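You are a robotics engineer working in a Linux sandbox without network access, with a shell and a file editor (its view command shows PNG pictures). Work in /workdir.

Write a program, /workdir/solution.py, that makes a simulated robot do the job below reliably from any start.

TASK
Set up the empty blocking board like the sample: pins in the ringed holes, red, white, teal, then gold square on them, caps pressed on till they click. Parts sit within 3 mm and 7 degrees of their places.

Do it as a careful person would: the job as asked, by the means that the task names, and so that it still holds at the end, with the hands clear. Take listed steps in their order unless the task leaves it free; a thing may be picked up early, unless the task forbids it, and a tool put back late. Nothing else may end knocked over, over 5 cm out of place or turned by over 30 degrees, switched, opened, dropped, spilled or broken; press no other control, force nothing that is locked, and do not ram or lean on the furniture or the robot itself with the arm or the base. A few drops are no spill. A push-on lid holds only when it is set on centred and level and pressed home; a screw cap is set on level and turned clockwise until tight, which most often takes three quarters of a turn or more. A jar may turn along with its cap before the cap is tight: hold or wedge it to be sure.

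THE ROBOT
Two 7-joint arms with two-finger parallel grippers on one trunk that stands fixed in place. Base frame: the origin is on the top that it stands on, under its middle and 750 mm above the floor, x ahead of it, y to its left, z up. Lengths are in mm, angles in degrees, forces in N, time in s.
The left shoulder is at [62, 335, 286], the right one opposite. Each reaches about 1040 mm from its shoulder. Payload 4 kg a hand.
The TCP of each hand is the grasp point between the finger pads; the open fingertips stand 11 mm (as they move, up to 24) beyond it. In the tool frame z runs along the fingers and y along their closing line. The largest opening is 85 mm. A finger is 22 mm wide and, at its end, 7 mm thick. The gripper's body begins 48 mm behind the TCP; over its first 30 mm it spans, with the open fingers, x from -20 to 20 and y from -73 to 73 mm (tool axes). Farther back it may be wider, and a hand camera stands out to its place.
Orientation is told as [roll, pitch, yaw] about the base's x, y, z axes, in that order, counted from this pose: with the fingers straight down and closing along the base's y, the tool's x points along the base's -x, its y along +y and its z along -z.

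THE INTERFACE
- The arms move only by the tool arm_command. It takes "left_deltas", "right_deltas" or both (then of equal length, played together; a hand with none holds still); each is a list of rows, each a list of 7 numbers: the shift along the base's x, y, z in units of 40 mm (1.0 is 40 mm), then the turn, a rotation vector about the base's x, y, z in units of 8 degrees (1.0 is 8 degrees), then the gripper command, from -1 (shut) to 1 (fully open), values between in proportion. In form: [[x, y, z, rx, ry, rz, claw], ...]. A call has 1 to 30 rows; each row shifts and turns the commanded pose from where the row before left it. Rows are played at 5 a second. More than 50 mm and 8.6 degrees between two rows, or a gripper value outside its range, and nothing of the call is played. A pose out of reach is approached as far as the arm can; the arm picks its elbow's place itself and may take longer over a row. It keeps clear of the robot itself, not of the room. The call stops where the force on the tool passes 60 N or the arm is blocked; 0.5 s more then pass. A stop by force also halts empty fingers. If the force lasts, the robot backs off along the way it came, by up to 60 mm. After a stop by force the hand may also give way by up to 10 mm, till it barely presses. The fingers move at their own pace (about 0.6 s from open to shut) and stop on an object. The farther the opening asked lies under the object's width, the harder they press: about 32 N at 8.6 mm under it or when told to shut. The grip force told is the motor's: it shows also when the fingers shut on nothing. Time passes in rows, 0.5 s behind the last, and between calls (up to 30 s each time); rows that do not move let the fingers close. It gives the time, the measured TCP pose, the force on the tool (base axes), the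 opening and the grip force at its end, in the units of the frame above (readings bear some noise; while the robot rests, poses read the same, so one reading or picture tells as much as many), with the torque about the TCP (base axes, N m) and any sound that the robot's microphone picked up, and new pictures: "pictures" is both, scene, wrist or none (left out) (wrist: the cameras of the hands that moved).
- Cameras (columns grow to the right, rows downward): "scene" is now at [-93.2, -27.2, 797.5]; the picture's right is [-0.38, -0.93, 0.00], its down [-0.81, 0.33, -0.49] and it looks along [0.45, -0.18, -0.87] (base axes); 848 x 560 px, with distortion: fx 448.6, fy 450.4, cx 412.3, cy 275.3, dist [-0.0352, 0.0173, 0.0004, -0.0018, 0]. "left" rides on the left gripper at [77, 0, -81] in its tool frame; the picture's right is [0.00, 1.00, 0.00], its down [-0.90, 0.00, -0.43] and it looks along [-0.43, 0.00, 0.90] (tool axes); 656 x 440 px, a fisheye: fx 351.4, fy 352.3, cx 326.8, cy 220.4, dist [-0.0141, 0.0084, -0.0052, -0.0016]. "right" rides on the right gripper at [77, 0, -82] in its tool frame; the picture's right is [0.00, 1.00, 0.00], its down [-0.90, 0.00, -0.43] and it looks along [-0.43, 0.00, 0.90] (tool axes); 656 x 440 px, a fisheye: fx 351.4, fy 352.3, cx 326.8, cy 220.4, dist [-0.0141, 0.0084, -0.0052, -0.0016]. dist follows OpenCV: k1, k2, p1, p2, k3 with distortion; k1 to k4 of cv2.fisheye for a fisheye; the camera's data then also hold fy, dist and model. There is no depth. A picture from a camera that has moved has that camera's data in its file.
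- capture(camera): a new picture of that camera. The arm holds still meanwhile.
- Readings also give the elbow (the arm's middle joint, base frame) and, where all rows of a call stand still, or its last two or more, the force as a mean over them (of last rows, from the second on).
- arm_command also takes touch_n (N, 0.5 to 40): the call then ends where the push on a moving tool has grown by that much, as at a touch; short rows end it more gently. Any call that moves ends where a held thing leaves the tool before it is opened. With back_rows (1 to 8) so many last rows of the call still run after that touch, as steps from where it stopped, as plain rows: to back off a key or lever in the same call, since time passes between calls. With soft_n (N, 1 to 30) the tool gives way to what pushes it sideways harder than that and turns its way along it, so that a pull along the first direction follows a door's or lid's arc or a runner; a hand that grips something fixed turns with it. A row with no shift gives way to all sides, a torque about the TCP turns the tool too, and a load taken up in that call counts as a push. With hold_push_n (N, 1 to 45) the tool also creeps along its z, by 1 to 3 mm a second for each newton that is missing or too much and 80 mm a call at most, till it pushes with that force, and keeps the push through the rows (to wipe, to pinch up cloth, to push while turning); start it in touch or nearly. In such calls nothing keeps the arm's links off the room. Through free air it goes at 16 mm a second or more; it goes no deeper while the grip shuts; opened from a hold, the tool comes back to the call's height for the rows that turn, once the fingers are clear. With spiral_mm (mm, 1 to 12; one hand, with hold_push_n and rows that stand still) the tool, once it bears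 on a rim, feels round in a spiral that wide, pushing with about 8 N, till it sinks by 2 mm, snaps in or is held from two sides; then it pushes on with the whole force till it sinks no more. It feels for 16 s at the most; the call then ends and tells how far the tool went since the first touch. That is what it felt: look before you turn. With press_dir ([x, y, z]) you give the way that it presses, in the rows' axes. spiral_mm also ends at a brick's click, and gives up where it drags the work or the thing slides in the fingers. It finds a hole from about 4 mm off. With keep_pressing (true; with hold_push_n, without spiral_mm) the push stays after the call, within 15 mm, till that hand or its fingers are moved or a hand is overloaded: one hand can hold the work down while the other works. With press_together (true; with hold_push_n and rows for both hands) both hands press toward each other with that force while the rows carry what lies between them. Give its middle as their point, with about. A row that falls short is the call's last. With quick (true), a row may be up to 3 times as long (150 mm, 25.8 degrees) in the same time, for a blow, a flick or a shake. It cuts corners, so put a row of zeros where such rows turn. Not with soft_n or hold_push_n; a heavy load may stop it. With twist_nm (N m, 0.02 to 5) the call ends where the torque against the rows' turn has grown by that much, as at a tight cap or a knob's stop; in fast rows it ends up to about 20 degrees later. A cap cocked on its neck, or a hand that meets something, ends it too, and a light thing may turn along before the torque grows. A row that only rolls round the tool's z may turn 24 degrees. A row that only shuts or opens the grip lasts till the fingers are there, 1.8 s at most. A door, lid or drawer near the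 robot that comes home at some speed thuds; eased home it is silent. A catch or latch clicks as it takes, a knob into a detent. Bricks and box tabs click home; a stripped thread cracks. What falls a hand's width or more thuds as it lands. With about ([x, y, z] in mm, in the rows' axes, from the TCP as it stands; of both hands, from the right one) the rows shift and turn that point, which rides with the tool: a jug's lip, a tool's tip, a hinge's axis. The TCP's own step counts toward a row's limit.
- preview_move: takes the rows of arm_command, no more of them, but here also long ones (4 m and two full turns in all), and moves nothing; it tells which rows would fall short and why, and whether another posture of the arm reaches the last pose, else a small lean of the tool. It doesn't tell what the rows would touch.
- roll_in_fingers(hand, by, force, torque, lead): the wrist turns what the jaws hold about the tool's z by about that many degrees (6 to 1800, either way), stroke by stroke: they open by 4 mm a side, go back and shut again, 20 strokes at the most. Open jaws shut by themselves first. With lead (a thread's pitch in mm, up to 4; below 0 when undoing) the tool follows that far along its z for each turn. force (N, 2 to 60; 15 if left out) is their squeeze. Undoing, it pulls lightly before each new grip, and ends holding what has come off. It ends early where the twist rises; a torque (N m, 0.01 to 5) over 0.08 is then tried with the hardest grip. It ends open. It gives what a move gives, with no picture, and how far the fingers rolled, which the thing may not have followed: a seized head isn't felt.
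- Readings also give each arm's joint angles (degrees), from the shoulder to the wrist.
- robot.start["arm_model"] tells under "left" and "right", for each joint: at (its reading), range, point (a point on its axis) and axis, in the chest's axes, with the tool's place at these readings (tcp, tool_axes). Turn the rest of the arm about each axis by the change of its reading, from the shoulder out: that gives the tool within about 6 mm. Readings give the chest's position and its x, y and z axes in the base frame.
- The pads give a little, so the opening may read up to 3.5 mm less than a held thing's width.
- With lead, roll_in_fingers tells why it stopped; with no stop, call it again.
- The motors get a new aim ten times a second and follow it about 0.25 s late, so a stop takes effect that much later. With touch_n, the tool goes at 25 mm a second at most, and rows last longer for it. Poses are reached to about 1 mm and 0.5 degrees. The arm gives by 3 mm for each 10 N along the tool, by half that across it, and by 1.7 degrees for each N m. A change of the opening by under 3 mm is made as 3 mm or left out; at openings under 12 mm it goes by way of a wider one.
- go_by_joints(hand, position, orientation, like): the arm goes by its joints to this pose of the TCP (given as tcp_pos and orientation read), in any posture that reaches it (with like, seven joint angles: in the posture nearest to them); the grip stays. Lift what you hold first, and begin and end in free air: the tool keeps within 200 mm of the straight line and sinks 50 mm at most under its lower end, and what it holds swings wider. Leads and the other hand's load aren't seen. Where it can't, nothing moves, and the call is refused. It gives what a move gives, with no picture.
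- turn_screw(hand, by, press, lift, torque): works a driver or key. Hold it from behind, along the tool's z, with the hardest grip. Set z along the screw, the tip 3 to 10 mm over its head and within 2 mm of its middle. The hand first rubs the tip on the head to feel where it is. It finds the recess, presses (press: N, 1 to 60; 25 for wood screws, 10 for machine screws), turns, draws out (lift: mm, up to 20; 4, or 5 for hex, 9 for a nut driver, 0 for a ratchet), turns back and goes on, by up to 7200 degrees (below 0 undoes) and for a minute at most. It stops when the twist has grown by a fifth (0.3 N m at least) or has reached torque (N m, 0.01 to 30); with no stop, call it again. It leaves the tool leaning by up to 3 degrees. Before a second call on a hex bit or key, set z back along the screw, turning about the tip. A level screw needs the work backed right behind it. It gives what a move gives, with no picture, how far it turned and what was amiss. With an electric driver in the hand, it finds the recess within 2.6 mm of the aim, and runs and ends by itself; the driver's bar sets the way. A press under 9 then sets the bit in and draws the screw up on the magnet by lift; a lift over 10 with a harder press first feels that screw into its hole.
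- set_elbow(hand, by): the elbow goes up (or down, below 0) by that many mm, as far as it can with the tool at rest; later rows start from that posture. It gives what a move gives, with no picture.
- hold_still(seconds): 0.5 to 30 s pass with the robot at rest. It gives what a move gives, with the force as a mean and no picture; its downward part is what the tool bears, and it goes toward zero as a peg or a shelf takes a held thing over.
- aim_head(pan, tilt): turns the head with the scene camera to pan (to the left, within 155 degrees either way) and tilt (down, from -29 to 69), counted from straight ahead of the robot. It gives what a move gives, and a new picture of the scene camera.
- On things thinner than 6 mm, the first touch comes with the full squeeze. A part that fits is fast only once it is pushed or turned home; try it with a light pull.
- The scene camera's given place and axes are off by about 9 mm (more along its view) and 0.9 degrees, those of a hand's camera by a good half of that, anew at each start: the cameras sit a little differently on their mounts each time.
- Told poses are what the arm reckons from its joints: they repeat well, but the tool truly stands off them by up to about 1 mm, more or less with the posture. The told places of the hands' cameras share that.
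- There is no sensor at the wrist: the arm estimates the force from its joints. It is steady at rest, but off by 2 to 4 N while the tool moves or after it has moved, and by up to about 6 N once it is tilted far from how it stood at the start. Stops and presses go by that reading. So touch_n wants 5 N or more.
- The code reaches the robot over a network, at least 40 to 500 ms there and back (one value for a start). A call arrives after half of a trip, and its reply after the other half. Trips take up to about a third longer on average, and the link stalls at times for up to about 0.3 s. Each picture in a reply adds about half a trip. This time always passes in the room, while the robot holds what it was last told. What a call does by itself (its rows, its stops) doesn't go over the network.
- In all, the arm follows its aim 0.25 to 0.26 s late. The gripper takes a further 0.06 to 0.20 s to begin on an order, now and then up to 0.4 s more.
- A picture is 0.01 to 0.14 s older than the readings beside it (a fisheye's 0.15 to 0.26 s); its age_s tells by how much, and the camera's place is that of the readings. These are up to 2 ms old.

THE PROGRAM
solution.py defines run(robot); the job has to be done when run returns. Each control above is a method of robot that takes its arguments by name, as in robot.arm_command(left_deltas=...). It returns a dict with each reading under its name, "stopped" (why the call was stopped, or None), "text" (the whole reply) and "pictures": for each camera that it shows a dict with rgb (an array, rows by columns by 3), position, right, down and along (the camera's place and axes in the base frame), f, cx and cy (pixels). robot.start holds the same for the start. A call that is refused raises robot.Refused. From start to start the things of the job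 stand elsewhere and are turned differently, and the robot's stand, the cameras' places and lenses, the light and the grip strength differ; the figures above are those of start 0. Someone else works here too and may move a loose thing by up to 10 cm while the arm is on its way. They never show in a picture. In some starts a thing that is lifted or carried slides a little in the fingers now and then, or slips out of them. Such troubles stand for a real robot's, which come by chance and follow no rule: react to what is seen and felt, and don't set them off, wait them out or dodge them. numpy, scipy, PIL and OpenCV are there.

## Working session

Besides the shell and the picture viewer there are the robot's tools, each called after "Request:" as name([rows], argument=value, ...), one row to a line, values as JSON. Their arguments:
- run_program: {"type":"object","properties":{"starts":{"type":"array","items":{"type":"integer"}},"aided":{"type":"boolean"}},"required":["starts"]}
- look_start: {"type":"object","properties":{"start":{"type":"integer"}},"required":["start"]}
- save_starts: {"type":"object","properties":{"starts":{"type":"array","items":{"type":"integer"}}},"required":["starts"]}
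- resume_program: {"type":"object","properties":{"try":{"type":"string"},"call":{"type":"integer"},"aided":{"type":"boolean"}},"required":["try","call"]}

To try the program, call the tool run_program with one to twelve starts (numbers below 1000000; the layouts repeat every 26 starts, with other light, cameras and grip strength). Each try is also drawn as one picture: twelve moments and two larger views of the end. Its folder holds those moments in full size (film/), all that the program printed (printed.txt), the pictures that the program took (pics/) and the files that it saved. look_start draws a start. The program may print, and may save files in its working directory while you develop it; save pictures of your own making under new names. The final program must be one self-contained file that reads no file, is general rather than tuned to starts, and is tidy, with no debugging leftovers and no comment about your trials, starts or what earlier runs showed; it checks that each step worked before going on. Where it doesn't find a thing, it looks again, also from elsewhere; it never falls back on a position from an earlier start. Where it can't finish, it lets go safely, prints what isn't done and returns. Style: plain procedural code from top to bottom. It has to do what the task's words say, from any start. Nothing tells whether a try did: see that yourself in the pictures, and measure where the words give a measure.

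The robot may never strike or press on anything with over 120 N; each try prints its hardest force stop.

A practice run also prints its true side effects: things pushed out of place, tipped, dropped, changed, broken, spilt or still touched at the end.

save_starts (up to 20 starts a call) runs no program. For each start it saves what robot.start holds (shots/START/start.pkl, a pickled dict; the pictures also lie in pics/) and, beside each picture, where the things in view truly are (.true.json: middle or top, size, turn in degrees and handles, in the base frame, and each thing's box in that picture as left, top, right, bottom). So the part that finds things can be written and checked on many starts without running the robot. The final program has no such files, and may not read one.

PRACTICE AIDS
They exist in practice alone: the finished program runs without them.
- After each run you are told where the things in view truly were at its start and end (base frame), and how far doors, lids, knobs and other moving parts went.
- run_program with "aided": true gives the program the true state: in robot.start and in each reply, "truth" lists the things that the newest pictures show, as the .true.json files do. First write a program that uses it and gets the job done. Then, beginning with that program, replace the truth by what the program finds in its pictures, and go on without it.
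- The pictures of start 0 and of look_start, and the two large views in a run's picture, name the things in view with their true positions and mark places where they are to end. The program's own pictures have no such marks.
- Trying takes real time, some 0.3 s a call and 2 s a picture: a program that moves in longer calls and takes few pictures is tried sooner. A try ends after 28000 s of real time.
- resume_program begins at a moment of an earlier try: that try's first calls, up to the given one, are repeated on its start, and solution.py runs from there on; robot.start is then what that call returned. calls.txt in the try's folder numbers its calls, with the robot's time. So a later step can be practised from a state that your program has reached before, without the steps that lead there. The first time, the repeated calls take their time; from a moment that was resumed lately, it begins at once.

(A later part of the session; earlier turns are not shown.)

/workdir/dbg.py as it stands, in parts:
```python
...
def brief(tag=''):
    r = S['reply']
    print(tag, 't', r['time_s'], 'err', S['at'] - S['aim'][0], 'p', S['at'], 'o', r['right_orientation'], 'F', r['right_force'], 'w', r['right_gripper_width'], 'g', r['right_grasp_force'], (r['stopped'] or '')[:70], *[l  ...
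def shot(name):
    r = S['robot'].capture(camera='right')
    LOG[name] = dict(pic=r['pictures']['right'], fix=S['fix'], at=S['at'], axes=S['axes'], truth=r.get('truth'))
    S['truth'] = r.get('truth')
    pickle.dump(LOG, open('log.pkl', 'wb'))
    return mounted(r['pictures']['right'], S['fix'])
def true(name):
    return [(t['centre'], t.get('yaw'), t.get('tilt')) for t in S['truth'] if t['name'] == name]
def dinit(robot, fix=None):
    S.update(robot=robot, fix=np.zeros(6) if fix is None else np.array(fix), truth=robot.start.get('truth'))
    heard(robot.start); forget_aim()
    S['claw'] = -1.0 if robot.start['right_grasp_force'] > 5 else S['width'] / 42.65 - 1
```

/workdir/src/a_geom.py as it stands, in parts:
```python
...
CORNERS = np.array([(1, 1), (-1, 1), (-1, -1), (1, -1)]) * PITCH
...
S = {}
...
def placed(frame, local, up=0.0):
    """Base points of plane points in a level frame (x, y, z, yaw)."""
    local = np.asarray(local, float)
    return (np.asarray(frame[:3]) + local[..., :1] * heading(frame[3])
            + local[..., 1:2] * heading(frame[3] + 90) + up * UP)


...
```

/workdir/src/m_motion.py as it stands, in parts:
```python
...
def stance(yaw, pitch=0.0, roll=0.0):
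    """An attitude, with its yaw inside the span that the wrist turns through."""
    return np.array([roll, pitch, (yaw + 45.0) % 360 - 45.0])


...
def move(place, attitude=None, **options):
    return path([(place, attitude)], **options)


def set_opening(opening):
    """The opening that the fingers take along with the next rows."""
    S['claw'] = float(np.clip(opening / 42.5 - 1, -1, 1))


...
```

```bash
cd /workdir && cat src/d_square.py src/e_cap.py src/m_motion.py dbg.py mk.sh dev.py show.py e3.py
```

```text
# ------------------------------------------------------------- the squares

COLOURS = ('red', 'white', 'teal', 'gold')
SQUARE_HALF, SQUARE_THICK, STAND_TOP = 28.0, 6.0, 16.0
STITCH = 5.3    # height of the stitches' pattern over a square's underside


def square_pattern(local):
    """How much of the second yarn (ring and flower) lies at these points, and where the pattern counts."""
    a = np.abs(local)
    ring = np.linalg.norm(np.maximum(a - 10.5, 0), axis=-1) + np.minimum(a.max(-1) - 10.5, 0) - 3.3
    inside = np.minimum(np.abs(ring) - 2.4, np.linalg.norm(local, axis=-1) - 5.6)
    counts = (a.max(-1) < 25.5) & (np.linalg.norm(a - PITCH, axis=-1) > 5.5)
    return np.clip(0.5 - inside / 2.4, 0, 1), counts


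def yarn_name(rgb):
    r, g, b = rgb + 1
    if r > 1.55 * g:
        return 'red'
    if min(g, b) > 1.2 * r:
        return 'teal'
    return 'gold' if b < 0.66 * g else 'white'


def square_guesses(cam, near, reach, z):
    """Frames of the squares' patterns at height z within reach of a place."""
    step = 1.4
    spots = placed([near[0], near[1], z, 0], mesh(reach + 30, reach + 30, step))
    rgb = cv2.GaussianBlur(np.nan_to_num(colours_at(cam, spots)), (0, 0), 0.8)
    power = (rgb ** 2).sum(-1)
    plane = mesh(25 * step, 25 * step, step)
    yaws, scores = np.arange(0, 90, 6.0), []
    for yaw in yaws:
        pattern, counts = square_pattern(plane @ np.array([heading(yaw)[:2], heading(yaw + 90)[:2]]).T)
        mean = (counts / counts.sum()).astype(np.float32)
        wave = (pattern - pattern[counts].mean()) / pattern[counts].std() * mean
        spread = cv2.filter2D(power, -1, mean) - (cv2.filter2D(rgb, -1, mean) ** 2).sum(-1)
        scores.append((cv2.filter2D(rgb, -1, wave.astype(np.float32)) ** 2).sum(-1) / (spread + 300))
    scores = np.array(scores)
    rows, cols = peaks(scores.max(0), 0.25, 35)
    return [np.r_[spots[r, c], yaws[scores[:, r, c].argmax()]] for r, c in zip(rows[:8], cols[:8])]


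def pattern_misfit(image, cam, points, pattern):
    """What is left of the picture's colours at the points once the two yarns are fitted, and the main yarn."""
    seen = sample(image, project(cam, points))
    known = np.isfinite(seen).all(-1)
    if known.mean() < 0.6:
        return np.full(seen.size, seen.size ** -0.5), np.zeros(3)
    design = np.c_[np.ones(len(pattern)), pattern]
    yarns = np.linalg.lstsq(design[known], seen[known], rcond=None)[0]
    rest = np.nan_to_num(seen - design @ yarns)
    return rest.ravel() / np.sqrt((seen[known].var(0).sum() + 30) * known.sum()), yarns[0]


def fit_pattern(cam, points_of, start, steps):
    """Fit a square's pose; points_of(x, local) places its pattern. Gives x, the fit's quality and the colour."""
    local = mesh(25, 25, 1.0).reshape(-1, 2)
    pattern, counts = square_pattern(local)
    local, pattern = local[counts], pattern[counts]
    x = np.array(start, float)
    scale = cam['f'] / np.linalg.norm(points_of(x, local).mean(0) - cam['eye'])
    for blur in (1.8, 0.7):
        image = cv2.GaussianBlur(cam['rgb'].astype(np.float32), (0, 0), blur * scale)
        for _ in range(12):
            def misfit(y):
                return pattern_misfit(image, cam, points_of(y, local), pattern)[0]
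            slopes = np.array([misfit(x + d) - misfit(x - d) for d in np.diag(steps)]).T / 2
            change = np.clip(np.linalg.lstsq(slopes, -misfit(x), rcond=1e-4)[0], -5, 5)
            x += change * steps
            if np.abs(change).max() < 0.05:
                break
    rest, yarn = pattern_misfit(image, cam, points_of(x, local), pattern)
    return x, 1 - rest @ rest, yarn_name(yarn)


def fit_square(cam, frame, free_height=False):
    """A level square's frame (z at its pattern), the fit's quality and its colour."""
    if free_height:
        return fit_pattern(cam, placed, frame, np.array([0.3, 0.3, 0.6, 0.8]))
    x, quality, name = fit_pattern(cam, lambda y, local: placed(np.insert(y, 2, frame[2]), local),
                                   np.delete(frame, 2), np.array([0.3, 0.3, 0.8]))
    return np.insert(x, 2, frame[2]), quality, name


# ---------------------------------------------------------------- the caps

CAP_R, CAP_HALF = 7.0, 8.5
CAP_RIMS = ((-8.5, 7.0), (5.0, 7.0), (8.5, 4.5))    # (place along the axis, radius), open end first


def pinkness(rgb):
    """Above zero where the colour is that of a cap."""
    r, g, b = np.moveaxis(np.asarray(rgb, np.float32), -1, 0)
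    return np.minimum.reduce([(r - g) - 0.12 * r - 10, 1.5 * (b - g) - 0.06 * r - 6, 2 * (b - 0.47 * r)])


def cap_blobs(cam):
    """Middle pixel, area and convex outline of each pink patch."""
    mask = (pinkness(cv2.GaussianBlur(cam['rgb'], (0, 0), 0.7)) > 0).astype(np.uint8)
    mask = cv2.morphologyEx(mask, cv2.MORPH_CLOSE, np.ones((3, 3), np.uint8))
    blobs = []
    for contour in cv2.findContours(mask, cv2.RETR_EXTERNAL, cv2.CHAIN_APPROX_NONE)[0]:
        hull = cv2.convexHull(contour)
        m = cv2.moments(hull)
        if m['m00'] >= 6:
            blobs.append((np.array([m['m10'], m['m01']]) / m['m00'], m['m00'], hull[:, 0].astype(float)))
    return blobs


def cap_points(centre, axis):
    side = unit(np.cross(axis, [0.36, 0.48, 0.8] if abs(axis[2]) < 0.6 else [1.0, 0, 0]))
    ring = circle(40) @ np.array([side, np.cross(axis, side)])
    return np.vstack([centre + along * axis + radius * ring for along, radius in CAP_RIMS])


def cap_outline(cam, centre):
    """The convex outline, in pixels, of the cap that is seen about a place, gloss and shade included."""
    scale = cam['f'] / np.linalg.norm(centre - cam['eye'])
    plane = mesh(16, 16, 0.2)
    pixels = project(cam, centre) + plane * scale
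    rgb = cv2.GaussianBlur(np.nan_to_num(sample(cam['rgb'], pixels)), (0, 0), 1.0)
    r, g, b = np.moveaxis(rgb, -1, 0) + 1
    distance = np.linalg.norm(plane, axis=-1)
    mask = (r > 1.12 * g + 16) & (b > 0.96 * g) & (b > 0.36 * r)
    mask &= r - g > 0.42 * ndimage.maximum_filter(r - g, 11)
    light = (g > 140) & (distance > 13)
    blueness = np.percentile((b / g)[light], 80) + 0.07 if light.sum() > 600 else 0.88
    mask |= (g > 140) & (b > max(blueness, 0.88) * g)
    mask = cv2.morphologyEx((mask & (distance < 13)).astype(np.uint8), cv2.MORPH_OPEN, np.ones((5, 5), np.uint8))
    count, labels = cv2.connectedComponents(mask)
    votes = np.bincount(labels[distance < 8], minlength=count + 1)[1:]
    if votes.max() < 600:
        return None
    return cv2.convexHull(pixels[labels == 1 + votes.argmax()].astype(np.float32))[:, 0]


def fit_cap(cam, outline, pose_of, starts):
    """The best of some fits of a cap's silhouette; pose_of(x) gives its centre and axis. Gives x and the misfit in mm."""
    directions = circle(48)
    seen = (outline @ directions.T).max(0)
    scale = cam['f'] / np.linalg.norm(pose_of(starts[0])[0] - cam['eye'])

    def misfit(x):
        extent = (project(cam, cap_points(*pose_of(x[:-1]))) @ directions.T).max(0)
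        return np.r_[(extent - seen) / scale + x[-1], 1.5 * x[-1]]
    fits = [least_squares(misfit, np.r_[start, 0.0], diff_step=None, max_nfev=25) for start in starts]
    fits.sort(key=lambda fit: fit.cost)
    return [(fit.x, np.sqrt(np.mean(fit.fun ** 2))) for fit in fits]


def lying_cap(cam, near, floor):
    blobs = cap_blobs(cam)
    spots = [on_level(cam, b[0], floor + CAP_R) for b in blobs]
    k = np.argmin([np.linalg.norm(s[:2] - near[:2]) + 1000 * (b[1] < 60) for s, b in zip(spots, blobs)])
    return fit_cap(cam, cap_outline(cam, spots[k]), lambda x: (np.r_[x[:2], floor + CAP_R], heading(x[2])),
                   [np.r_[spots[k][:2], yaw] for yaw in range(0, 360, 60)])


# ------------------------------------------------------------------ motion

def stance(yaw, pitch=0.0, roll=0.0):
    """An attitude, with its yaw inside the span that the wrist turns through."""
    return np.array([roll, pitch, (yaw + 45.0) % 360 - 45.0])


def heard(reply):
    """Keep a reply's readings."""
    roll, pitch, yaw = reply['right_orientation']
    S['reply'] = reply
    S['at'] = np.array(reply['right_tcp_pos'], float)
    S['attitude'] = stance(yaw, pitch, roll)
    S['axes'] = tool_axes(S['attitude'])
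    S['force'] = np.array(reply['right_force'], float)
    S['width'] = reply['right_gripper_width']
    return reply


def forget_aim():
    S['aim'] = (S['at'], S['attitude'])


def rows_between(start, end, claw, pace=35.0, spin=8.0):
    shift, swing = end[0] - start[0], end[1] - start[1]
    span = np.linalg.norm([swing[1], abs(swing[0]) + abs(swing[2])])
    count = int(max(1, np.ceil(np.linalg.norm(shift) / pace), np.ceil(span / spin)))
    axes = [tool_axes(start[1] + swing * k / count) for k in range(count + 1)]
    return [[*map(float, shift / count / 40), *map(float, turn_between(a, b) / 8), claw]
            for a, b in zip(axes, axes[1:])]


def play(rows, **options):
    """Play rows on the working arm; gives why it stopped, or None."""
    for first in range(0, len(rows), 30):
        reply = heard(S['robot'].arm_command(right_deltas=rows[first:first + 30], **options))
        if reply['stopped']:
            forget_aim()
            return reply['stopped']
    return None


def path(poses, pace=35.0, spin=8.0, rest=0, **options):
    """Go through poses (place, attitude), pace mm and spin degrees a row at most, then rest for some rows."""
    rows = []
    for place, attitude in poses:
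        start = S['aim']
        end = S['aim'] = (np.array(place, float), start[1] if attitude is None else np.array(attitude, float))
        rows += rows_between(start, end, S['claw'], pace, spin)
    stopped = play(rows + [[0] * 6 + [S['claw']]] * rest, **options)
    if stopped and 'touch_n' in options and len(poses) == 1 and 'as much as was asked' in stopped:
        way = unit(end[0] - start[0])
        S['aim'] = (start[0] + way * ((S['at'] - start[0]) @ way), end[1])
    elif not stopped and 'touch_n' not in options:
        if np.linalg.norm(S['at'] - end[0]) > 4 or np.linalg.norm(turn_between(S['axes'], tool_axes(end[1]))) > 2.5:
            forget_aim()
            return 'fell short'
        if rest >= 2:
            S['aim'] = (end[0] + 0.4 * (S['at'] - end[0]), end[1] + 0.4 * (S['attitude'] - end[1]))
    return stopped


def move(place, attitude=None, **options):
    return path([(place, attitude)], **options)


def set_opening(opening):
    """The opening that the fingers take along with the next rows."""
    S['claw'] = float(np.clip(opening / 42.5 - 1, -1, 1))


def grip(opening, rest=0):
    set_opening(opening)
    play([[0] * 6 + [S['claw']]] * (1 + rest))


def look():
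    """A picture of the hand camera, with its mount's error taken out."""
    return mounted(S['robot'].capture(camera='right')['pictures']['right'], S['fix'])


def viewpoint(target, attitude, distance):
    """The TCP's place from which the hand camera has the target in the middle of its picture."""
    return np.asarray(target[:3]) - tool_axes(attitude) @ ([77.0, 0, -82] + distance * np.array([-0.43, 0, 0.9]))


def tip_reach(opening):
    """How far the fingertips stand beyond the TCP."""
    return np.sqrt(57.5 ** 2 - (opening / 2 - 5.7) ** 2) - 33.0


def grasp_place(spot, attitude, opening, floor, depth):
    """The TCP's place that has the fingertips' lowest corner at the height floor
    and the middle of the pads, taken depth above that corner, over spot."""
    axes = tool_axes(attitude)
    side = np.sign(axes[2, 0]) or 1.0
    slope = max(abs(axes[2, 0]), 1e-6) / np.hypot(axes[0, 0], axes[1, 0])
    across = min(depth / slope, 22 / np.hypot(1, slope)) - depth * slope
    corner = axes @ [-11.0 * side, 0, tip_reach(opening)]
    return np.r_[spot[:2], floor] - unit(axes[:, 0] * [1, 1, 0]) * side * across / 2 - corner
import pickle, time
np.set_printoptions(precision=2, suppress=True, linewidth=170)
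LOG = {}
def brief(tag=''):
    r = S['reply']
    print(tag, 't', r['time_s'], 'err', S['at'] - S['aim'][0], 'p', S['at'], 'o', r['right_orientation'], 'F', r['right_force'], 'w', r['right_gripper_width'], 'g', r['right_grasp_force'], (r['stopped'] or '')[:70], *[l for l in r['text'].split('\n') if not l.startswith(('left', 'right', 'chest', 'head', 'time', 'stopped'))])
def shot(name):
    r = S['robot'].capture(camera='right')
    LOG[name] = dict(pic=r['pictures']['right'], fix=S['fix'], at=S['at'], axes=S['axes'], truth=r.get('truth'))
    S['truth'] = r.get('truth')
    pickle.dump(LOG, open('log.pkl', 'wb'))
    return mounted(r['pictures']['right'], S['fix'])
def true(name):
    return [(t['centre'], t.get('yaw'), t.get('tilt')) for t in S['truth'] if t['name'] == name]
def dinit(robot, fix=None):
    S.update(robot=robot, fix=np.zeros(6) if fix is None else np.array(fix), truth=robot.start.get('truth'))
    heard(robot.start); forget_aim()
    S['claw'] = -1.0 if robot.start['right_grasp_force'] > 5 else S['width'] / 42.65 - 1
#!/bin/bash
# mk.sh exp.py : library + debug helpers + experiment
cat /workdir/src/[a-y]_*.py /workdir/dbg.py "$1" > /workdir/solution.py
import glob, pickle, time, sys, json, os
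for f in sorted(glob.glob('/workdir/src/[a-y]_*.py')): exec(compile(open(f).read(), f, 'exec'))
np.set_printoptions(precision=2, suppress=True, linewidth=170)
def save(f, im): cv2.imwrite(f, np.nan_to_num(np.asarray(im,float)).clip(0,255).astype(np.uint8)[..., ::-1])
from dev import *
# show.py run scale x0,y0,x1,y1 cols names...
L=pickle.load(open(glob.glob(f'runs/{sys.argv[1]}*/log.pkl')[0],'rb'))
sc=float(sys.argv[2]); c=[int(v) for v in sys.argv[3].split(',')]; cols=int(sys.argv[4])
ims=[]
for k in sys.argv[5:]:
    im=cv2.resize(L[k]['pic']['rgb'][c[1]:c[3],c[0]:c[2]],None,fx=sc,fy=sc,interpolation=cv2.INTER_CUBIC)
    cv2.putText(im,k,(4,14),0,0.5,(255,255,0),1); ims.append(im)
while len(ims)%cols: ims.append(ims[0]*0)
save('/tmp/a.png',np.vstack([np.hstack(ims[i:i+cols]) for i in range(0,len(ims),cols)]))
def run(robot):
    dinit(robot,[2.54,-0.44,-10.46,-0.56,0.1,0.43])
    board=np.array([412.8,-201.5,22,47.8]); rack=np.array([530.6,-36.7,20,13.5])
    for k,(c,off,w) in enumerate([((510,-177,220),0,12.5),((501,-289,95),1.5,0),((272,-143,243),-2.5,12.5)]):
        c=np.array(c,float); set_opening(24)
        yaw=(c[2]-30)%180+30; A=stance(yaw); flip=abs(wrap(yaw-c[2]))>90
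        g=grasp_place(c[:2]-1.5*heading(c[2])[:2],A,14,2,5)
        path([([*S['at'][:2],120],None),([*g[:2],120],A),(g+[0,0,15],A)],rest=2); move(g,pace=6,touch_n=8); grip(w); brief('grip')
        D=rack[3]+270; A=stance(D-180*flip)
        path([([*g[:2],115],None),([*rack[:2],115],A),([*rack[:2],g[2]+26],A)],rest=2)
        move([*rack[:2],g[2]+18],pace=2,touch_n=5); brief('set'); grip(24); 
        A=stance(D-180,15); path([(S['at']+[0,0,25],None),(viewpoint(np.r_[rack[:2],27],A,130),A)],rest=3)
        cam=shot('rack%d'%k); f=lying_cap(cam,rack,20); print(f[0][0],[round(float(x[1]),2) for x in f]); c=f[0][0]
        A=stance(c[2]-180,-45); g=grasp_place(c,A,14,21,6)
        move(g+[0,0,20],A,rest=2); move(g,pace=6,touch_n=8); shot('pre%d'%k); grip(w); brief('grip')
        rel=(np.r_[c[:2],27]-S['at'])@S['axes']; print(rel)
        A=stance(120,45)
        pin=placed(board,CORNERS[[2,3,1][k]]); p=np.r_[pin[:2],70+8.5+6]-tool_axes(A)@rel
        path([(g+[0,0,80],None),(p+[0,0,25],A),(p,A)],rest=3); brief('hover'); cam=shot('hover%d'%k); r=fit_board(cam,board)
        if r: board=r[0]; print(board,len(r[1]))
        pin=placed(board,CORNERS[[2,3,1][k]])+off*heading(120); p=np.r_[pin[:2],0]-tool_axes(A)@rel
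        move(p+[0,0,82],rest=1)
        for z,n in ((69,6),(66,12),(63,20),(60,30)):
            st=move(p+[0,0,z],pace=1.5,touch_n=n); print(round((S['at']-p)[2],1),end=' '); brief('z%d'%z)
            if 'click' in S['reply']['text']: print([kv for kv in S['reply'].items() if 'click' in str(kv[1]) and kv[0]!='text']); break
            if (S['at']-p)[2]>76.5: break
        shot('in%d'%k); grip(24); move(S['at']+[0,0,40]); shot('after%d'%k); print(true('pin cap'),true('blocking board'))
```

View /workdir/start0/pics/000_scene.png

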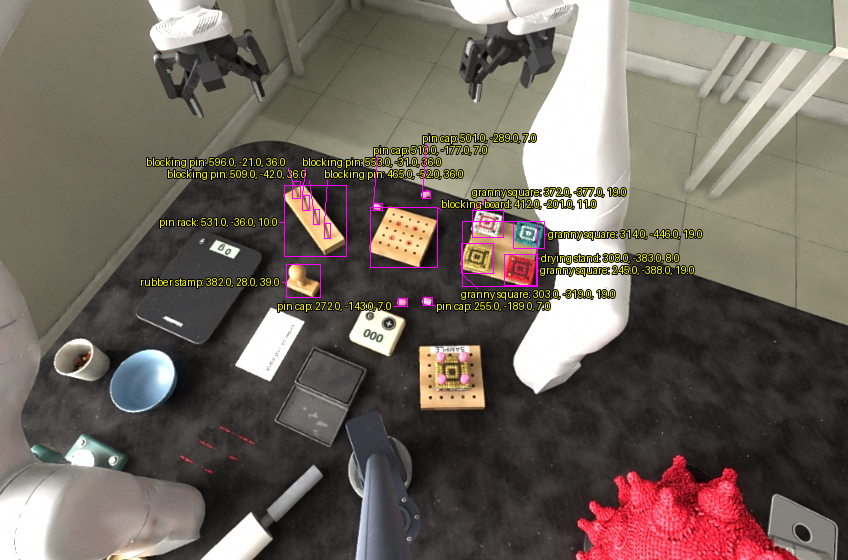

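```bash
cd /workdir && cat runs/009_start0/printed.txt; tail -25 runs/009_start0/calls.txt; python3 -c "
import json
for t in json.load(open('shots/0/pics/000_scene.true.json')) if isinstance(json.load(open('shots/0/pics/000_scene.true.json')),list) else json.load(open('shots/0/pics/000_scene.true.json')).items(): print(t)
" | cut -c1-3000; cat e1.py e2.py; nproc
```

```text
grip t 220.8 err [ 0.05  0.34 -0.39] p [ 511.2 -175.7   26.1] o [0.0, 0.3, 39.8] F [-1.1, 1.5, 0.6] w 13.6 g 3.1 
set t 225.8 err [0.4  0.3  0.81] p [531.  -36.4  45.3] o [-0.1, -0.1, 103.5] F [-1.7, 0.4, 2.9] w 13.6 g 3.6 
[532.39 -37.72 282.88  -0.23] [0.16, 0.16, 0.61, 0.61, 1.37, 1.4]
grip t 234.5 err [-0.21 -0.18 -0.39] p [534.3 -47.2  45.7] o [0.0, -45.0, 102.8] F [-0.4, 1.0, 4.3] w 13.3 g 2.3 
[ 6.39 -0.24 20.06]
hover t 238.9 err [-0.09 -0.14 -0.1 ] p [ 404.4 -212.5   94. ] o [0.3, 45.1, 120.3] F [-0.8, 2.2, -1.4] w 13.6 g 3.3 
[ 412.49 -201.29   21.86   47.78] 5
69.8 z69 t 242.7 err [ 0.56 -0.25  0.83] p [ 404.8 -212.3   79.5] o [0.3, 45.2, 120.3] F [-0.4, 0.7, 0.9] w 13.6 g 4.1 
67.5 z66 t 243.7 err [ 0.66 -0.35  1.53] p [ 404.9 -212.4   77.2] o [0.3, 45.3, 120.3] F [-0.2, 0.5, 1.7] w 13.6 g 3.3 
64.1 z63 t 244.7 err [ 0.46 -0.85  1.13] p [ 404.7 -212.9   73.8] o [0.3, 45.3, 120.3] F [0.3, 0.8, 1.1] w 13.3 g 2.9 
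61.1 z60 t 245.8 err [ 0.46 -0.05  1.13] p [ 404.7 -212.1   70.8] o [0.2, 45.2, 120.3] F [1.4, 0.8, 1.5] w 12.9 g 1.6 
[([415.0, -228.0, 70.0], 98.0, 2), ([272.0, -143.0, 7.0], -117.0, 90), ([255.0, -189.0, 7.0], 52.0, 90), ([501.0, -289.0, 7.0], 95.0, 90)] [([412.0, -201.0, 11.0], -132.0, 0)]
grip t 253.9 err [0.47 0.29 0.21] p [ 501.6 -290.2   26.7] o [0.0, 0.1, 95.1] F [-1.6, 1.5, 1.1] w 11.6 g 31.8 
set t 262.9 err [-0.4   0.2   1.31] p [530.2 -36.5  45.8] o [-0.1, -0.1, -76.5] F [-2.5, -0.2, 3.8] w 11.6 g 31.6 
[525.97 -39.52 282.55  -0.29] [0.17, 0.17, 0.6, 0.6, 1.3, 1.33]
grip t 275.7 err [-0.14 -0.17  0.41] p [527.9 -49.   46.5] o [0.4, -45.1, 102.3] F [0.9, 0.9, 2.0] w 11.6 g 31.8 
[ 6.99 -0.27 20.61]
hover t 280.1 err [ 0.34 -0.05  0.04] p [ 429.9 -183.3   94.2] o [-0.4, 45.0, 119.7] F [-1.4, 0.1, -2.3] w 13.6 g 32.0 
[ 412.47 -201.6    22.29   47.85] 6
78.2 z69 t 283.4 err [1.44 0.1  0.  ] p [ 430.  -182.1   87.8] o [-0.4, 45.0, 119.7] F [0.0, 1.2, -0.2] w 13.6 g 31.9 stopped in row 6 (right hand): the force on the tool changed by as muc
[([414.0, -229.0, 70.0], 97.0, 1), ([272.0, -143.0, 7.0], -117.0, 90), ([255.0, -189.0, 7.0], 52.0, 90), ([461.0, -126.0, 7.0], 113.0, 90)] [([412.0, -201.0, 11.0], -132.0, 0)]
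grip t 293.1 err [-0.18  0.06  0.11] p [ 272.5 -141.6   26.6] o [0.1, 0.0, 63.0] F [-1.0, 0.2, 0.1] w 13.6 g 2.5 
set t 298.2 err [0.4  0.6  0.51] p [531.  -36.1  45. ] o [0.1, 0.0, 103.5] F [-1.4, 0.8, 3.2] w 13.3 g 1.7 
[531.2  -37.27 283.04  -0.25] [0.16, 0.16, 0.61, 0.61, 1.36, 1.39]
grip t 307.2 err [ 0.25 -0.04 -0.49] p [533.6 -46.6  45.6] o [0.1, -45.1, 102.8] F [0.5, 1.5, 3.6] w 13.3 g 2.5 
[ 6.38  0.24 19.95]
hover t 311.6 err [-0.2  -0.12 -0.12] p [ 376.2 -186.9   93.9] o [0.1, 45.1, 120.0] F [-0.9, 1.0, -2.3] w 13.6 g 3.9 
[ 412.6  -201.57   21.87   47.9 ] 7
69.8 z69 t 315.4 err [-0.22 -0.05  0.8 ] p [ 377.7 -188.9   79.4] o [0.1, 45.2, 120.0] F [-0.6, 1.3, -0.1] w 13.6 g 3.2 
67.5 z66 t 316.5 err [-0.22 -0.05  1.5 ] p [ 377.7 -188.9   77.1] o [0.1, 45.3, 120.0] F [-0.4, 1.6, 2.1] w 13.6 g 3.9 
64.2 z63 t 317.5 err [-0.02 -0.05  1.2 ] p [ 377.9 -188.9   73.8] o [0.1, 45.2, 120.0] F [-0.2, 0.7, 2.1] w 13.3 g 2.3 
61.3 z60 t 318.6 err [-0.12  0.35  1.3 ] p [ 377.8 -188.5   70.9] o [0.1, 45.2, 120.0] F [0.1, 2.0, -0.4] w 12.9 g 1.9 
[([414.0, -229.0, 70.0], 97.0, 1), ([387.0, -203.0, 70.0], 96.0, 2), ([255.0, -189.0, 7.0], 52.0, 90), ([461.0, -126.0, 7.0], 113.0, 90)] [([412.0, -201.0, 11.0], -132.0, 0)]
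207 286.0 s arm_command
208 286.1 s capture
209 290.0 s arm_command
210 291.3 s arm_command
211 293.1 s arm_command
212 296.8 s arm_command
213 298.2 s arm_command
214 299.2 s arm_command
215 301.1 s arm_command
216 301.2 s capture
217 304.1 s arm_command
218 305.5 s arm_command
219 305.7 s capture
220 307.2 s arm_command
221 311.6 s arm_command
222 311.9 s capture
223 313.0 s arm_command
224 315.4 s arm_command
225 316.5 s arm_command
226 317.5 s arm_command
227 318.6 s arm_command
228 318.7 s capture
229 319.9 s arm_command
230 320.9 s arm_command
231 321.0 s capture
('time_s', 0.0)
('things', [{'name': 'blocking board', 'centre': [412.0, -201.0, 11.0], 'size': [110.0, 110.0, 22.0], 'yaw': -132.0, 'tilt': 0, 'foot_top_z': [0.0, 22.0], 'box': [370, 207, 437, 267]}, {'name': 'blocking pin', 'centre': [465.0, -52.0, 36.0], 'size': [6.0, 6.0, 64.0], 'yaw': 13.0, 'tilt': 0, 'foot_top_z': [4.0, 68.0], 'box': [324, 223, 330, 238]}, {'name': 'blocking pin', 'centre': [509.0, -42.0, 36.0], 'size': [6.0, 6.0, 64.0], 'yaw': 13.0, 'tilt': 0, 'foot_top_z': [4.0, 68.0], 'box': [313, 209, 319, 224]}, {'name': 'blocking pin', 'centre': [553.0, -31.0, 36.0], 'size': [6.0, 6.0, 64.0], 'yaw': 13.0, 'tilt': 0, 'foot_top_z': [4.0, 68.0], 'box': [302, 195, 309, 210]}, {'name': 'blocking pin', 'centre': [596.0, -21.0, 36.0], 'size': [6.0, 6.0, 64.0], 'yaw': 13.0, 'tilt': 0, 'foot_top_z': [4.0, 68.0], 'box': [292, 181, 300, 198]}, {'name': 'granny square', 'centre': [245.0, -388.0, 19.0], 'size': [56.0, 56.0, 6.0], 'yaw': 50.0, 'tilt': 0, 'foot_top_z': [16.0, 22.0], 'box': [504, 254, 536, 285]}, {'name': 'granny square', 'centre': [372.0, -377.0, 19.0], 'size': [56.0, 56.0, 6.0], 'yaw': 50.0, 'tilt': 0, 'foot_top_z': [16.0, 22.0], 'box': [472, 210, 503, 237]}, {'name': 'granny square', 'centre':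 [314.0, -446.0, 19.0], 'size': [56.0, 56.0, 6.0], 'yaw': 50.0, 'tilt': 0, 'foot_top_z': [16.0, 22.0], 'box': [513, 221, 544, 248]}, {'name': 'granny square', 'centre': [303.0, -319.0, 19.0], 'size': [56.0, 56.0, 6.0], 'yaw': 50.0, 'tilt': 0, 'foot_top_z': [16.0, 22.0], 'box': [461, 243, 493, 273]}, {'name': 'pin cap', 'centre': [510.0, -177.0, 7.0], 'size': [14.0, 14.0, 17.0], 'yaw': -140.0, 'tilt': 90, 'foot_top_z': [0.0, 14.0], 'box': [373, 203, 382, 210]}, {'name': 'pin cap', 'centre': [272.0, -143.0, 7.0], 'size': [14.0, 14.0, 17.0], 'yaw': -117.0, 'tilt': 90, 'foot_top_z': [0.0, 14.0], 'box': [398, 298, 407, 306]}, {'name': 'pin cap', 'centre': [255.0, -189.0, 7.0], 'size': [14.0, 14.0, 17.0], 'yaw': 52.0, 'tilt': 90, 'foot_top_z': [0.0, 14.0], 'box': [423, 297, 432, 305]}, {'name': 'pin cap', 'centre': [501.0, -289.0, 7.0], 'size': [14.0, 14.0, 17.0], 'yaw': 95.0, 'tilt': 90, 'foot_top_z': [0.0, 14.0], 'box': [422, 191, 430, 198]}, {'name': 'pin rack', 'centre': [531.0, -36.0, 10.0], 'size': [180.0, 50.0, 20.0], 'yaw': 13.0, 'tilt': 0, 'foot_top_z': [0.0, 20.0], 'box': [284, 185, 346, 256]}, {'name': 'drying stand', 'centre': [308.0, -383.0, 8.0], 'size': [140.0, 140.0, 16.0], 'yaw': 50.0, 'tilt': 0, 'foot_top_z': [0.0, 16.0], 'box': [462, 221, 537, 286]}, {'name': 'rubber stamp', 'centre': [382.0, 28.0, 39.0], 'size': [62.0, 32.0, 78.0], 'yaw': 45.0, 'tilt': 0, 'foot_top_z': [0.0, 78.0], 'handles': [[382.0, 28.0, 61.0]], 'box': [286, 264, 320, 297]}])
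def run(robot):
    dinit(robot,[2.54,-0.44,-10.46,-0.56,0.1,0.43])
    l=np.array(robot.start['left_tcp_pos'])
    robot.arm_command(left_deltas=rows_between((l,DOWN),(np.array([400,330,340.]),DOWN),1,40,8))
    board=np.array([413.08,-201.53,22,47.78]); rack=np.array([531,-36,20,13.])
    A=attitude(103)
    move([480,-120,200],A)
    for k in range(4):
        grip(30)
        move(viewpoint(rack,A,190),A,rest=4); cam=shot('rack%d'%k); rack,q=fit_block(cam,rack,RACK_HALF); print(rack,q)
        p=placed(rack,SLOTS[k]); p[2]=100
        move(p,rest=2); brief('above'); p[2]=70
        move(p,pace=10,rest=3,touch_n=8); brief('down'); 
        if k==0: shot('pre%d'%k)
        grip(0); brief('grip'); off=S['at']-p
        p[2]=105; move(p,pace=8,rest=2); brief('lift')
        shot('held%d'%k)
        p[2]=150; move(p)
        h=placed(board,CORNERS[k]); h[2]=150; move(h); h[2]=100; move(h,rest=4); cam=shot('hover%d'%k)
        r=fit_board(cam,board); board=r[0]; print(board,len(r[1]),true('blocking pin'))
        h=placed(board,CORNERS[k])+off; 
        for z in (92,89.5,86,80,74,68):
            h[2]=z; st=move(h,pace=2,touch_n=6,rest=0); brief('z%d'%z)
            if st: break
        shot('in%d'%k)
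        grip(20); brief('open'); move(S['at']+[0,0,60]); shot('after%d'%k); print(true('blocking pin'),true('blocking board'))
        move(S['at']+[0,0,30])
def run(robot):
    dinit(robot,[2.54,-0.44,-10.46,-0.56,0.1,0.43])
    board=np.array([412.8,-201.5,22,47.8])
    r=robot.preview_move(right_deltas=rows_between(S['aim'],(np.array([245,-388,37.]),attitude(140)),1,100,30)); print({k:v for k,v in r.items()})
    for k,(sq,yaw,pitch,off) in enumerate([((245,-388),0,30,0),((372,-377),90,0,0),((314,-446),0,15,1.0),((303,-319),0,30,-1.8)]):
        sq=np.array([*sq,21.3,50.]); A=attitude(sq[3]+yaw,pitch)
        S['claw']=68/42.5-1
        g=grasp_place(sq,A,56,17,3)
        move([*g[:2],120],A); move(g+[0,0,25],A,rest=3)
        cam=shot('sq%d'%k); sq,q,n=fit_square(cam,sq); print(sq,q,n)
        A=attitude(sq[3]+yaw,pitch); g=grasp_place(sq,A,56,17,3)
        move(g,A,pace=8,touch_n=8,rest=1); brief('down'); grip(0,1); brief('grip'); rel=(sq[:3]-S['at'])@A
        move(g+[0,0,70],pace=15); A=attitude(board[3]+90,pitch)
        p=np.r_[board[:2],70+7+5.3]-A@rel
        move(p+[0,0,12],A); move(p,rest=3); brief('hover')
        cam=shot('hover%d'%k); r=fit_board(cam,board); 
        if r: board=r[0]; print(board,len(r[1]))
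        h=np.r_[S['at']+A@rel,board[3]]
        f=fit_square(cam,h); print(h,f[:2],fit_square(cam,h,True)[0])
        p=S['at']+np.r_[board[:2]-f[0][:2],0]+off*heading(board[3]+90); z0=p[2]-77
        for z in (72,66,60,19+6*k):
            p[2]=z0+z; st=move(p,pace=2.5 if z>55 else 5,touch_n=6); print(round(S['at'][2]-z0,1),end=' '); brief('z%d'%z)
            if st: break
        shot('in%d'%k)
        grip(66,0); move([*S['at'][:2],110],pace=20); shot('after%d'%k); print(true('granny square'),true('blocking board'))
2
```

```bash
cd /workdir && cat > e4.py <<'EOF'
def run(robot):
    dinit(robot,[2.54,-0.44,-10.46,-0.56,0.1,0.43])
    board=np.array([412.6,-201.5,22,47.8])
    A=stance(137.8)
    move(S['at']+[0,0,20]); set_opening(0)
    for k,c in enumerate([2,1]):
        pin=placed(board,CORNERS[c])
        move([*pin[:2],135],A); move([*pin[:2],110],rest=3); shot('above%d'%k); brief('above')
        for n in ((5,5,5,5,5,5,5,5),(35,))[k]:
            st=move([*pin[:2],88],pace=1.0,touch_n=n); brief('n%d'%n)
            print({a:b for a,b in S['reply'].items() if not a.startswith(('left','right','chest','head','text','pictures','truth'))})
            shot('x'); print([t['foot_top_z'] for t in S['truth'] if t['name']=='pin cap'])
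            if 'click' in S['reply']['text']: print(S['reply']['text']); break
        move([*pin[:2],135]); shot('after%d'%k); print(true('pin cap'),true('blocking board'))
EOF
./mk.sh e4.py
```

```text
(no output)
```

Request:
resume_program(try="runs/009_start0", call=231, aided=true)

```text
start 0: the program ran to its end; ended at 351 s after 29 calls; force stops 0; side effects: none; picture: runs/010_start0/film.png
truly, at the start (base frame, mm): blocking board middle [412.0, -201.0, 11.0], turned -132.0 degrees; blocking pin middle [465.0, -52.0, 36.0], turned 13.0 degrees; blocking pin middle [509.0, -42.0, 36.0], turned 13.0 degrees; blocking pin middle [553.0, -31.0, 36.0], turned 13.0 degrees; blocking pin middle [596.0, -21.0, 36.0], turned 13.0 degrees; granny square middle [245.0, -388.0, 19.0], turned 50.0 degrees; granny square middle [372.0, -377.0, 19.0], turned 50.0 degrees; granny square middle [314.0, -446.0, 19.0], turned 50.0 degrees; granny square middle [303.0, -319.0, 19.0], turned 50.0 degrees; pin cap middle [510.0, -177.0, 7.0], turned -140.0 degrees; pin cap middle [272.0, -143.0, 7.0], turned -117.0 degrees; pin cap middle [255.0, -189.0, 7.0], turned 52.0 degrees; pin cap middle [501.0, -289.0, 7.0], turned 95.0 degrees; pin rack middle [531.0, -36.0, 10.0], turned 13.0 degrees; drying stand middle [308.0, -383.0, 8.0], turned 50.0 degrees; rubber stamp middle [382.0, 28.0, 39.0], turned 45.0 degrees
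truly, at the end (base frame, mm): blocking board middle [412.0, -201.0, 11.0], turned -132.0 degrees; blocking pin middle [411.0, -174.0, 38.0], turned 13.0 degrees; blocking pin middle [385.0, -203.0, 38.0], turned 15.0 degrees; blocking pin middle [413.0, -228.0, 38.0], turned 14.0 degrees; blocking pin middle [439.0, -200.0, 38.0], turned 13.0 degrees; granny square middle [413.0, -201.0, 25.0], turned 137.0 degrees; granny square middle [412.0, -202.0, 31.0], turned 47.0 degrees; granny square middle [412.0, -202.0, 37.0], turned 137.0 degrees; granny square middle [413.0, -202.0, 43.0], turned 137.0 degrees; pin cap middle [413.0, -228.0, 70.0], turned 98.0 degrees; pin cap middle [385.0, -203.0, 69.0], turned 137.0 degrees; pin cap middle [255.0, -189.0, 7.0], turned 52.0 degrees; pin cap middle [480.0, -159.0, 7.0], turned -86.0 degrees; zero key middle [260.0, -72.0, 25.0], slid to -0.0 (shut 0.0, open 2.0); count key middle [232.0, -100.0, 25.0], slid to -0.0 (shut 0.0, open 2.0); row counter middle [233.0, -78.0, 12.0], turned 45.0 degrees
truly, parts that move: zero key slides from 0 (shut) to 2 (open) mm: -0 at the start, -0 to -0 on the way, -0 at the end; count key slides from 0 (shut) to 2 (open) mm: -0 at the start, -0 to -0 on the way, -0 at the end; kitchen scale tare button slides from 0 (shut) to 2 (open) mm: -0 at the start, -0 to -0 on the way, -0 at the end; press lever turns from 0 (shut) to 65 (open) degrees: -0 at the start, -0 to -0 on the way, -0 at the end
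6.4 err [ 0.37 -0.35  0.  ] p [ 414.2 -228.6  102.1] o [0.0, 0.1, 137.9] F [-0.5, 0.4, 1.5] w 0.0 g 22.0 stopped in row 5 (right hand): the force on the tool changed by as muc
{'stopped': "stopped in row 5 (right hand): the force on the tool changed by as much as was asked; the commanded pose now lies on the row's line, as far along as the tool got", 'time_s': 336.4, 'stopped in row 5 (right hand)': "the force on the tool changed by as much as was asked; the commanded pose now lies on the row's line, as far along as the tool got"}
[[61.0, 78.0], [61.0, 78.0], [0.0, 14.0], [-2.0, 15.0]]
n5 t 338.2 err [-0.03  0.25 -0.  ] p [ 413.8 -228.   102.1] o [0.0, 0.1, 137.9] F [-1.2, 0.4, 1.0] w 0.0 g 21.9 stopped in row 5 (right hand): the force on the tool changed by as muc
{'stopped': "stopped in row 5 (right hand): the force on the tool changed by as much as was asked; the commanded pose now lies on the row's line, as far along as the tool got", 'time_s': 338.2, 'stopped in row 5 (right hand)': "the force on the tool changed by as much as was asked; the commanded pose now lies on the row's line, as far along as the tool got"}
[[61.0, 78.0], [61.0, 78.0], [0.0, 14.0], [-2.0, 15.0]]
n5 t 339.9 err [ 0.27 -0.35  0.  ] p [ 414.1 -228.6  102.1] o [-0.1, 0.1, 137.9] F [-1.1, 0.2, 0.4] w 0.0 g 21.9 stopped in row 4 (right hand): the force on the tool changed by as muc
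{'stopped': "stopped in row 4 (right hand): the force on the tool changed by as much as was asked; the commanded pose now lies on the row's line, as far along as the tool got", 'time_s': 339.9, 'stopped in row 4 (right hand)': "the force on the tool changed by as much as was asked; the commanded pose now lies on the row's line, as far along as the tool got"}
[[61.0, 78.0], [61.0, 78.0], [0.0, 14.0], [-2.0, 15.0]]
[([413.0, -228.0, 70.0], 98.0, 0), ([385.0, -203.0, 70.0], 137.0, 0), ([255.0, -189.0, 7.0], 52.0, 90), ([480.0, -159.0, 7.0], -86.0, 90)] [([412.0, -201.0, 11.0], -132.0, 0)]
above t 343.9 err [ 0.08  0.07 -0.06] p [ 385.9 -202.7  109.9] o [-0.1, 0.1, 137.9] F [-1.6, 1.1, -1.3] w 0.0 g 25.6 
n35 t 349.1 err [ 3.24  1.61 12.1 ] p [ 389.  -201.2  100.1] o [-0.7, 0.5, 137.9] F [-2.1, 1.7, 26.9] w 0.0 g 21.5  heard: snap
{'stopped': None, 'time_s': 349.1, 'heard': 'snap'}
[[61.0, 78.0], [59.0, 77.0], [0.0, 14.0], [-2.0, 15.0]]
[([413.0, -228.0, 70.0], 98.0, 0), ([385.0, -203.0, 69.0], 137.0, 0), ([255.0, -189.0, 7.0], 52.0, 90), ([480.0, -159.0, 7.0], -86.0, 90)] [([412.0, -201.0, 11.0], -132.0, 0)]
```

```bash
cd /workdir && cut -c1-220 runs/010_start0/printed.txt | grep -v "^{'stopped': \"stopped"; python3 show.py 010 1.0 0,0,656,440 2 above0 after0 above1 after1
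```

```text
above t 324.2 err [-0.19  0.2   0.42] p [ 413.6 -228.   110.7] o [-0.1, 0.1, 137.9] F [-0.2, 0.4, 1.2] w 0.0 g 25.5 
n5 t 327.6 err [0.27 0.15 0.  ] p [ 414.1 -228.1  102.1] o [-0.1, 0.1, 137.9] F [-0.5, 1.4, 2.0] w 0.0 g 21.3 stopped in row 13 (right hand): the force on the tool changed by as mu heard: snap
[[61.0, 78.0], [61.0, 78.0], [0.0, 14.0], [-2.0, 15.0]]
n5 t 329.6 err [ 0.27  0.65 -0.  ] p [ 414.1 -227.6  102.1] o [0.0, 0.2, 137.9] F [-0.7, 1.3, 0.4] w 0.0 g 21.8 stopped in row 6 (right hand): the force on the tool changed by as muc
[[61.0, 78.0], [61.0, 78.0], [0.0, 14.0], [-2.0, 15.0]]
n5 t 331.4 err [-0.03  0.15 -0.  ] p [ 413.8 -228.1  102.1] o [0.0, 0.1, 137.9] F [-1.2, 0.4, 0.7] w 0.0 g 21.9 stopped in row 5 (right hand): the force on the tool changed by as muc
[[61.0, 78.0], [61.0, 78.0], [0.0, 14.0], [-2.0, 15.0]]
n5 t 333.0 err [-0.03  0.15 -0.  ] p [ 413.8 -228.1  102.1] o [0.0, 0.1, 137.9] F [-2.7, 1.0, 1.7] w 0.0 g 21.7 stopped in row 4 (right hand): the force on the tool changed by as muc
[[61.0, 78.0], [61.0, 78.0], [0.0, 14.0], [-2.0, 15.0]]
n5 t 334.6 err [-0.23 -0.25  0.  ] p [ 413.6 -228.5  102.1] o [-0.1, 0.1, 137.9] F [-1.8, 0.0, 2.4] w 0.0 g 22.4 stopped in row 4 (right hand): the force on the tool changed by as muc
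[[61.0, 78.0], [61.0, 78.0], [0.0, 14.0], [-2.0, 15.0]]
n5 t 336.4 err [ 0.37 -0.35  0.  ] p [ 414.2 -228.6  102.1] o [0.0, 0.1, 137.9] F [-0.5, 0.4, 1.5] w 0.0 g 22.0 stopped in row 5 (right hand): the force on the tool changed by as muc
[[61.0, 78.0], [61.0, 78.0], [0.0, 14.0], [-2.0, 15.0]]
n5 t 338.2 err [-0.03  0.25 -0.  ] p [ 413.8 -228.   102.1] o [0.0, 0.1, 137.9] F [-1.2, 0.4, 1.0] w 0.0 g 21.9 stopped in row 5 (right hand): the force on the tool changed by as muc
[[61.0, 78.0], [61.0, 78.0], [0.0, 14.0], [-2.0, 15.0]]
n5 t 339.9 err [ 0.27 -0.35  0.  ] p [ 414.1 -228.6  102.1] o [-0.1, 0.1, 137.9] F [-1.1, 0.2, 0.4] w 0.0 g 21.9 stopped in row 4 (right hand): the force on the tool changed by as muc
[[61.0, 78.0], [61.0, 78.0], [0.0, 14.0], [-2.0, 15.0]]
[([413.0, -228.0, 70.0], 98.0, 0), ([385.0, -203.0, 70.0], 137.0, 0), ([255.0, -189.0, 7.0], 52.0, 90), ([480.0, -159.0, 7.0], -86.0, 90)] [([412.0, -201.0, 11.0], -132.0, 0)]
above t 343.9 err [ 0.08  0.07 -0.06] p [ 385.9 -202.7  109.9] o [-0.1, 0.1, 137.9] F [-1.6, 1.1, -1.3] w 0.0 g 25.6 
n35 t 349.1 err [ 3.24  1.61 12.1 ] p [ 389.  -201.2  100.1] o [-0.7, 0.5, 137.9] F [-2.1, 1.7, 26.9] w 0.0 g 21.5  heard: snap
{'stopped': None, 'time_s': 349.1, 'heard': 'snap'}
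[[61.0, 78.0], [59.0, 77.0], [0.0, 14.0], [-2.0, 15.0]]
[([413.0, -228.0, 70.0], 98.0, 0), ([385.0, -203.0, 69.0], 137.0, 0), ([255.0, -189.0, 7.0], 52.0, 90), ([480.0, -159.0, 7.0], -86.0, 90)] [([412.0, -201.0, 11.0], -132.0, 0)]
```

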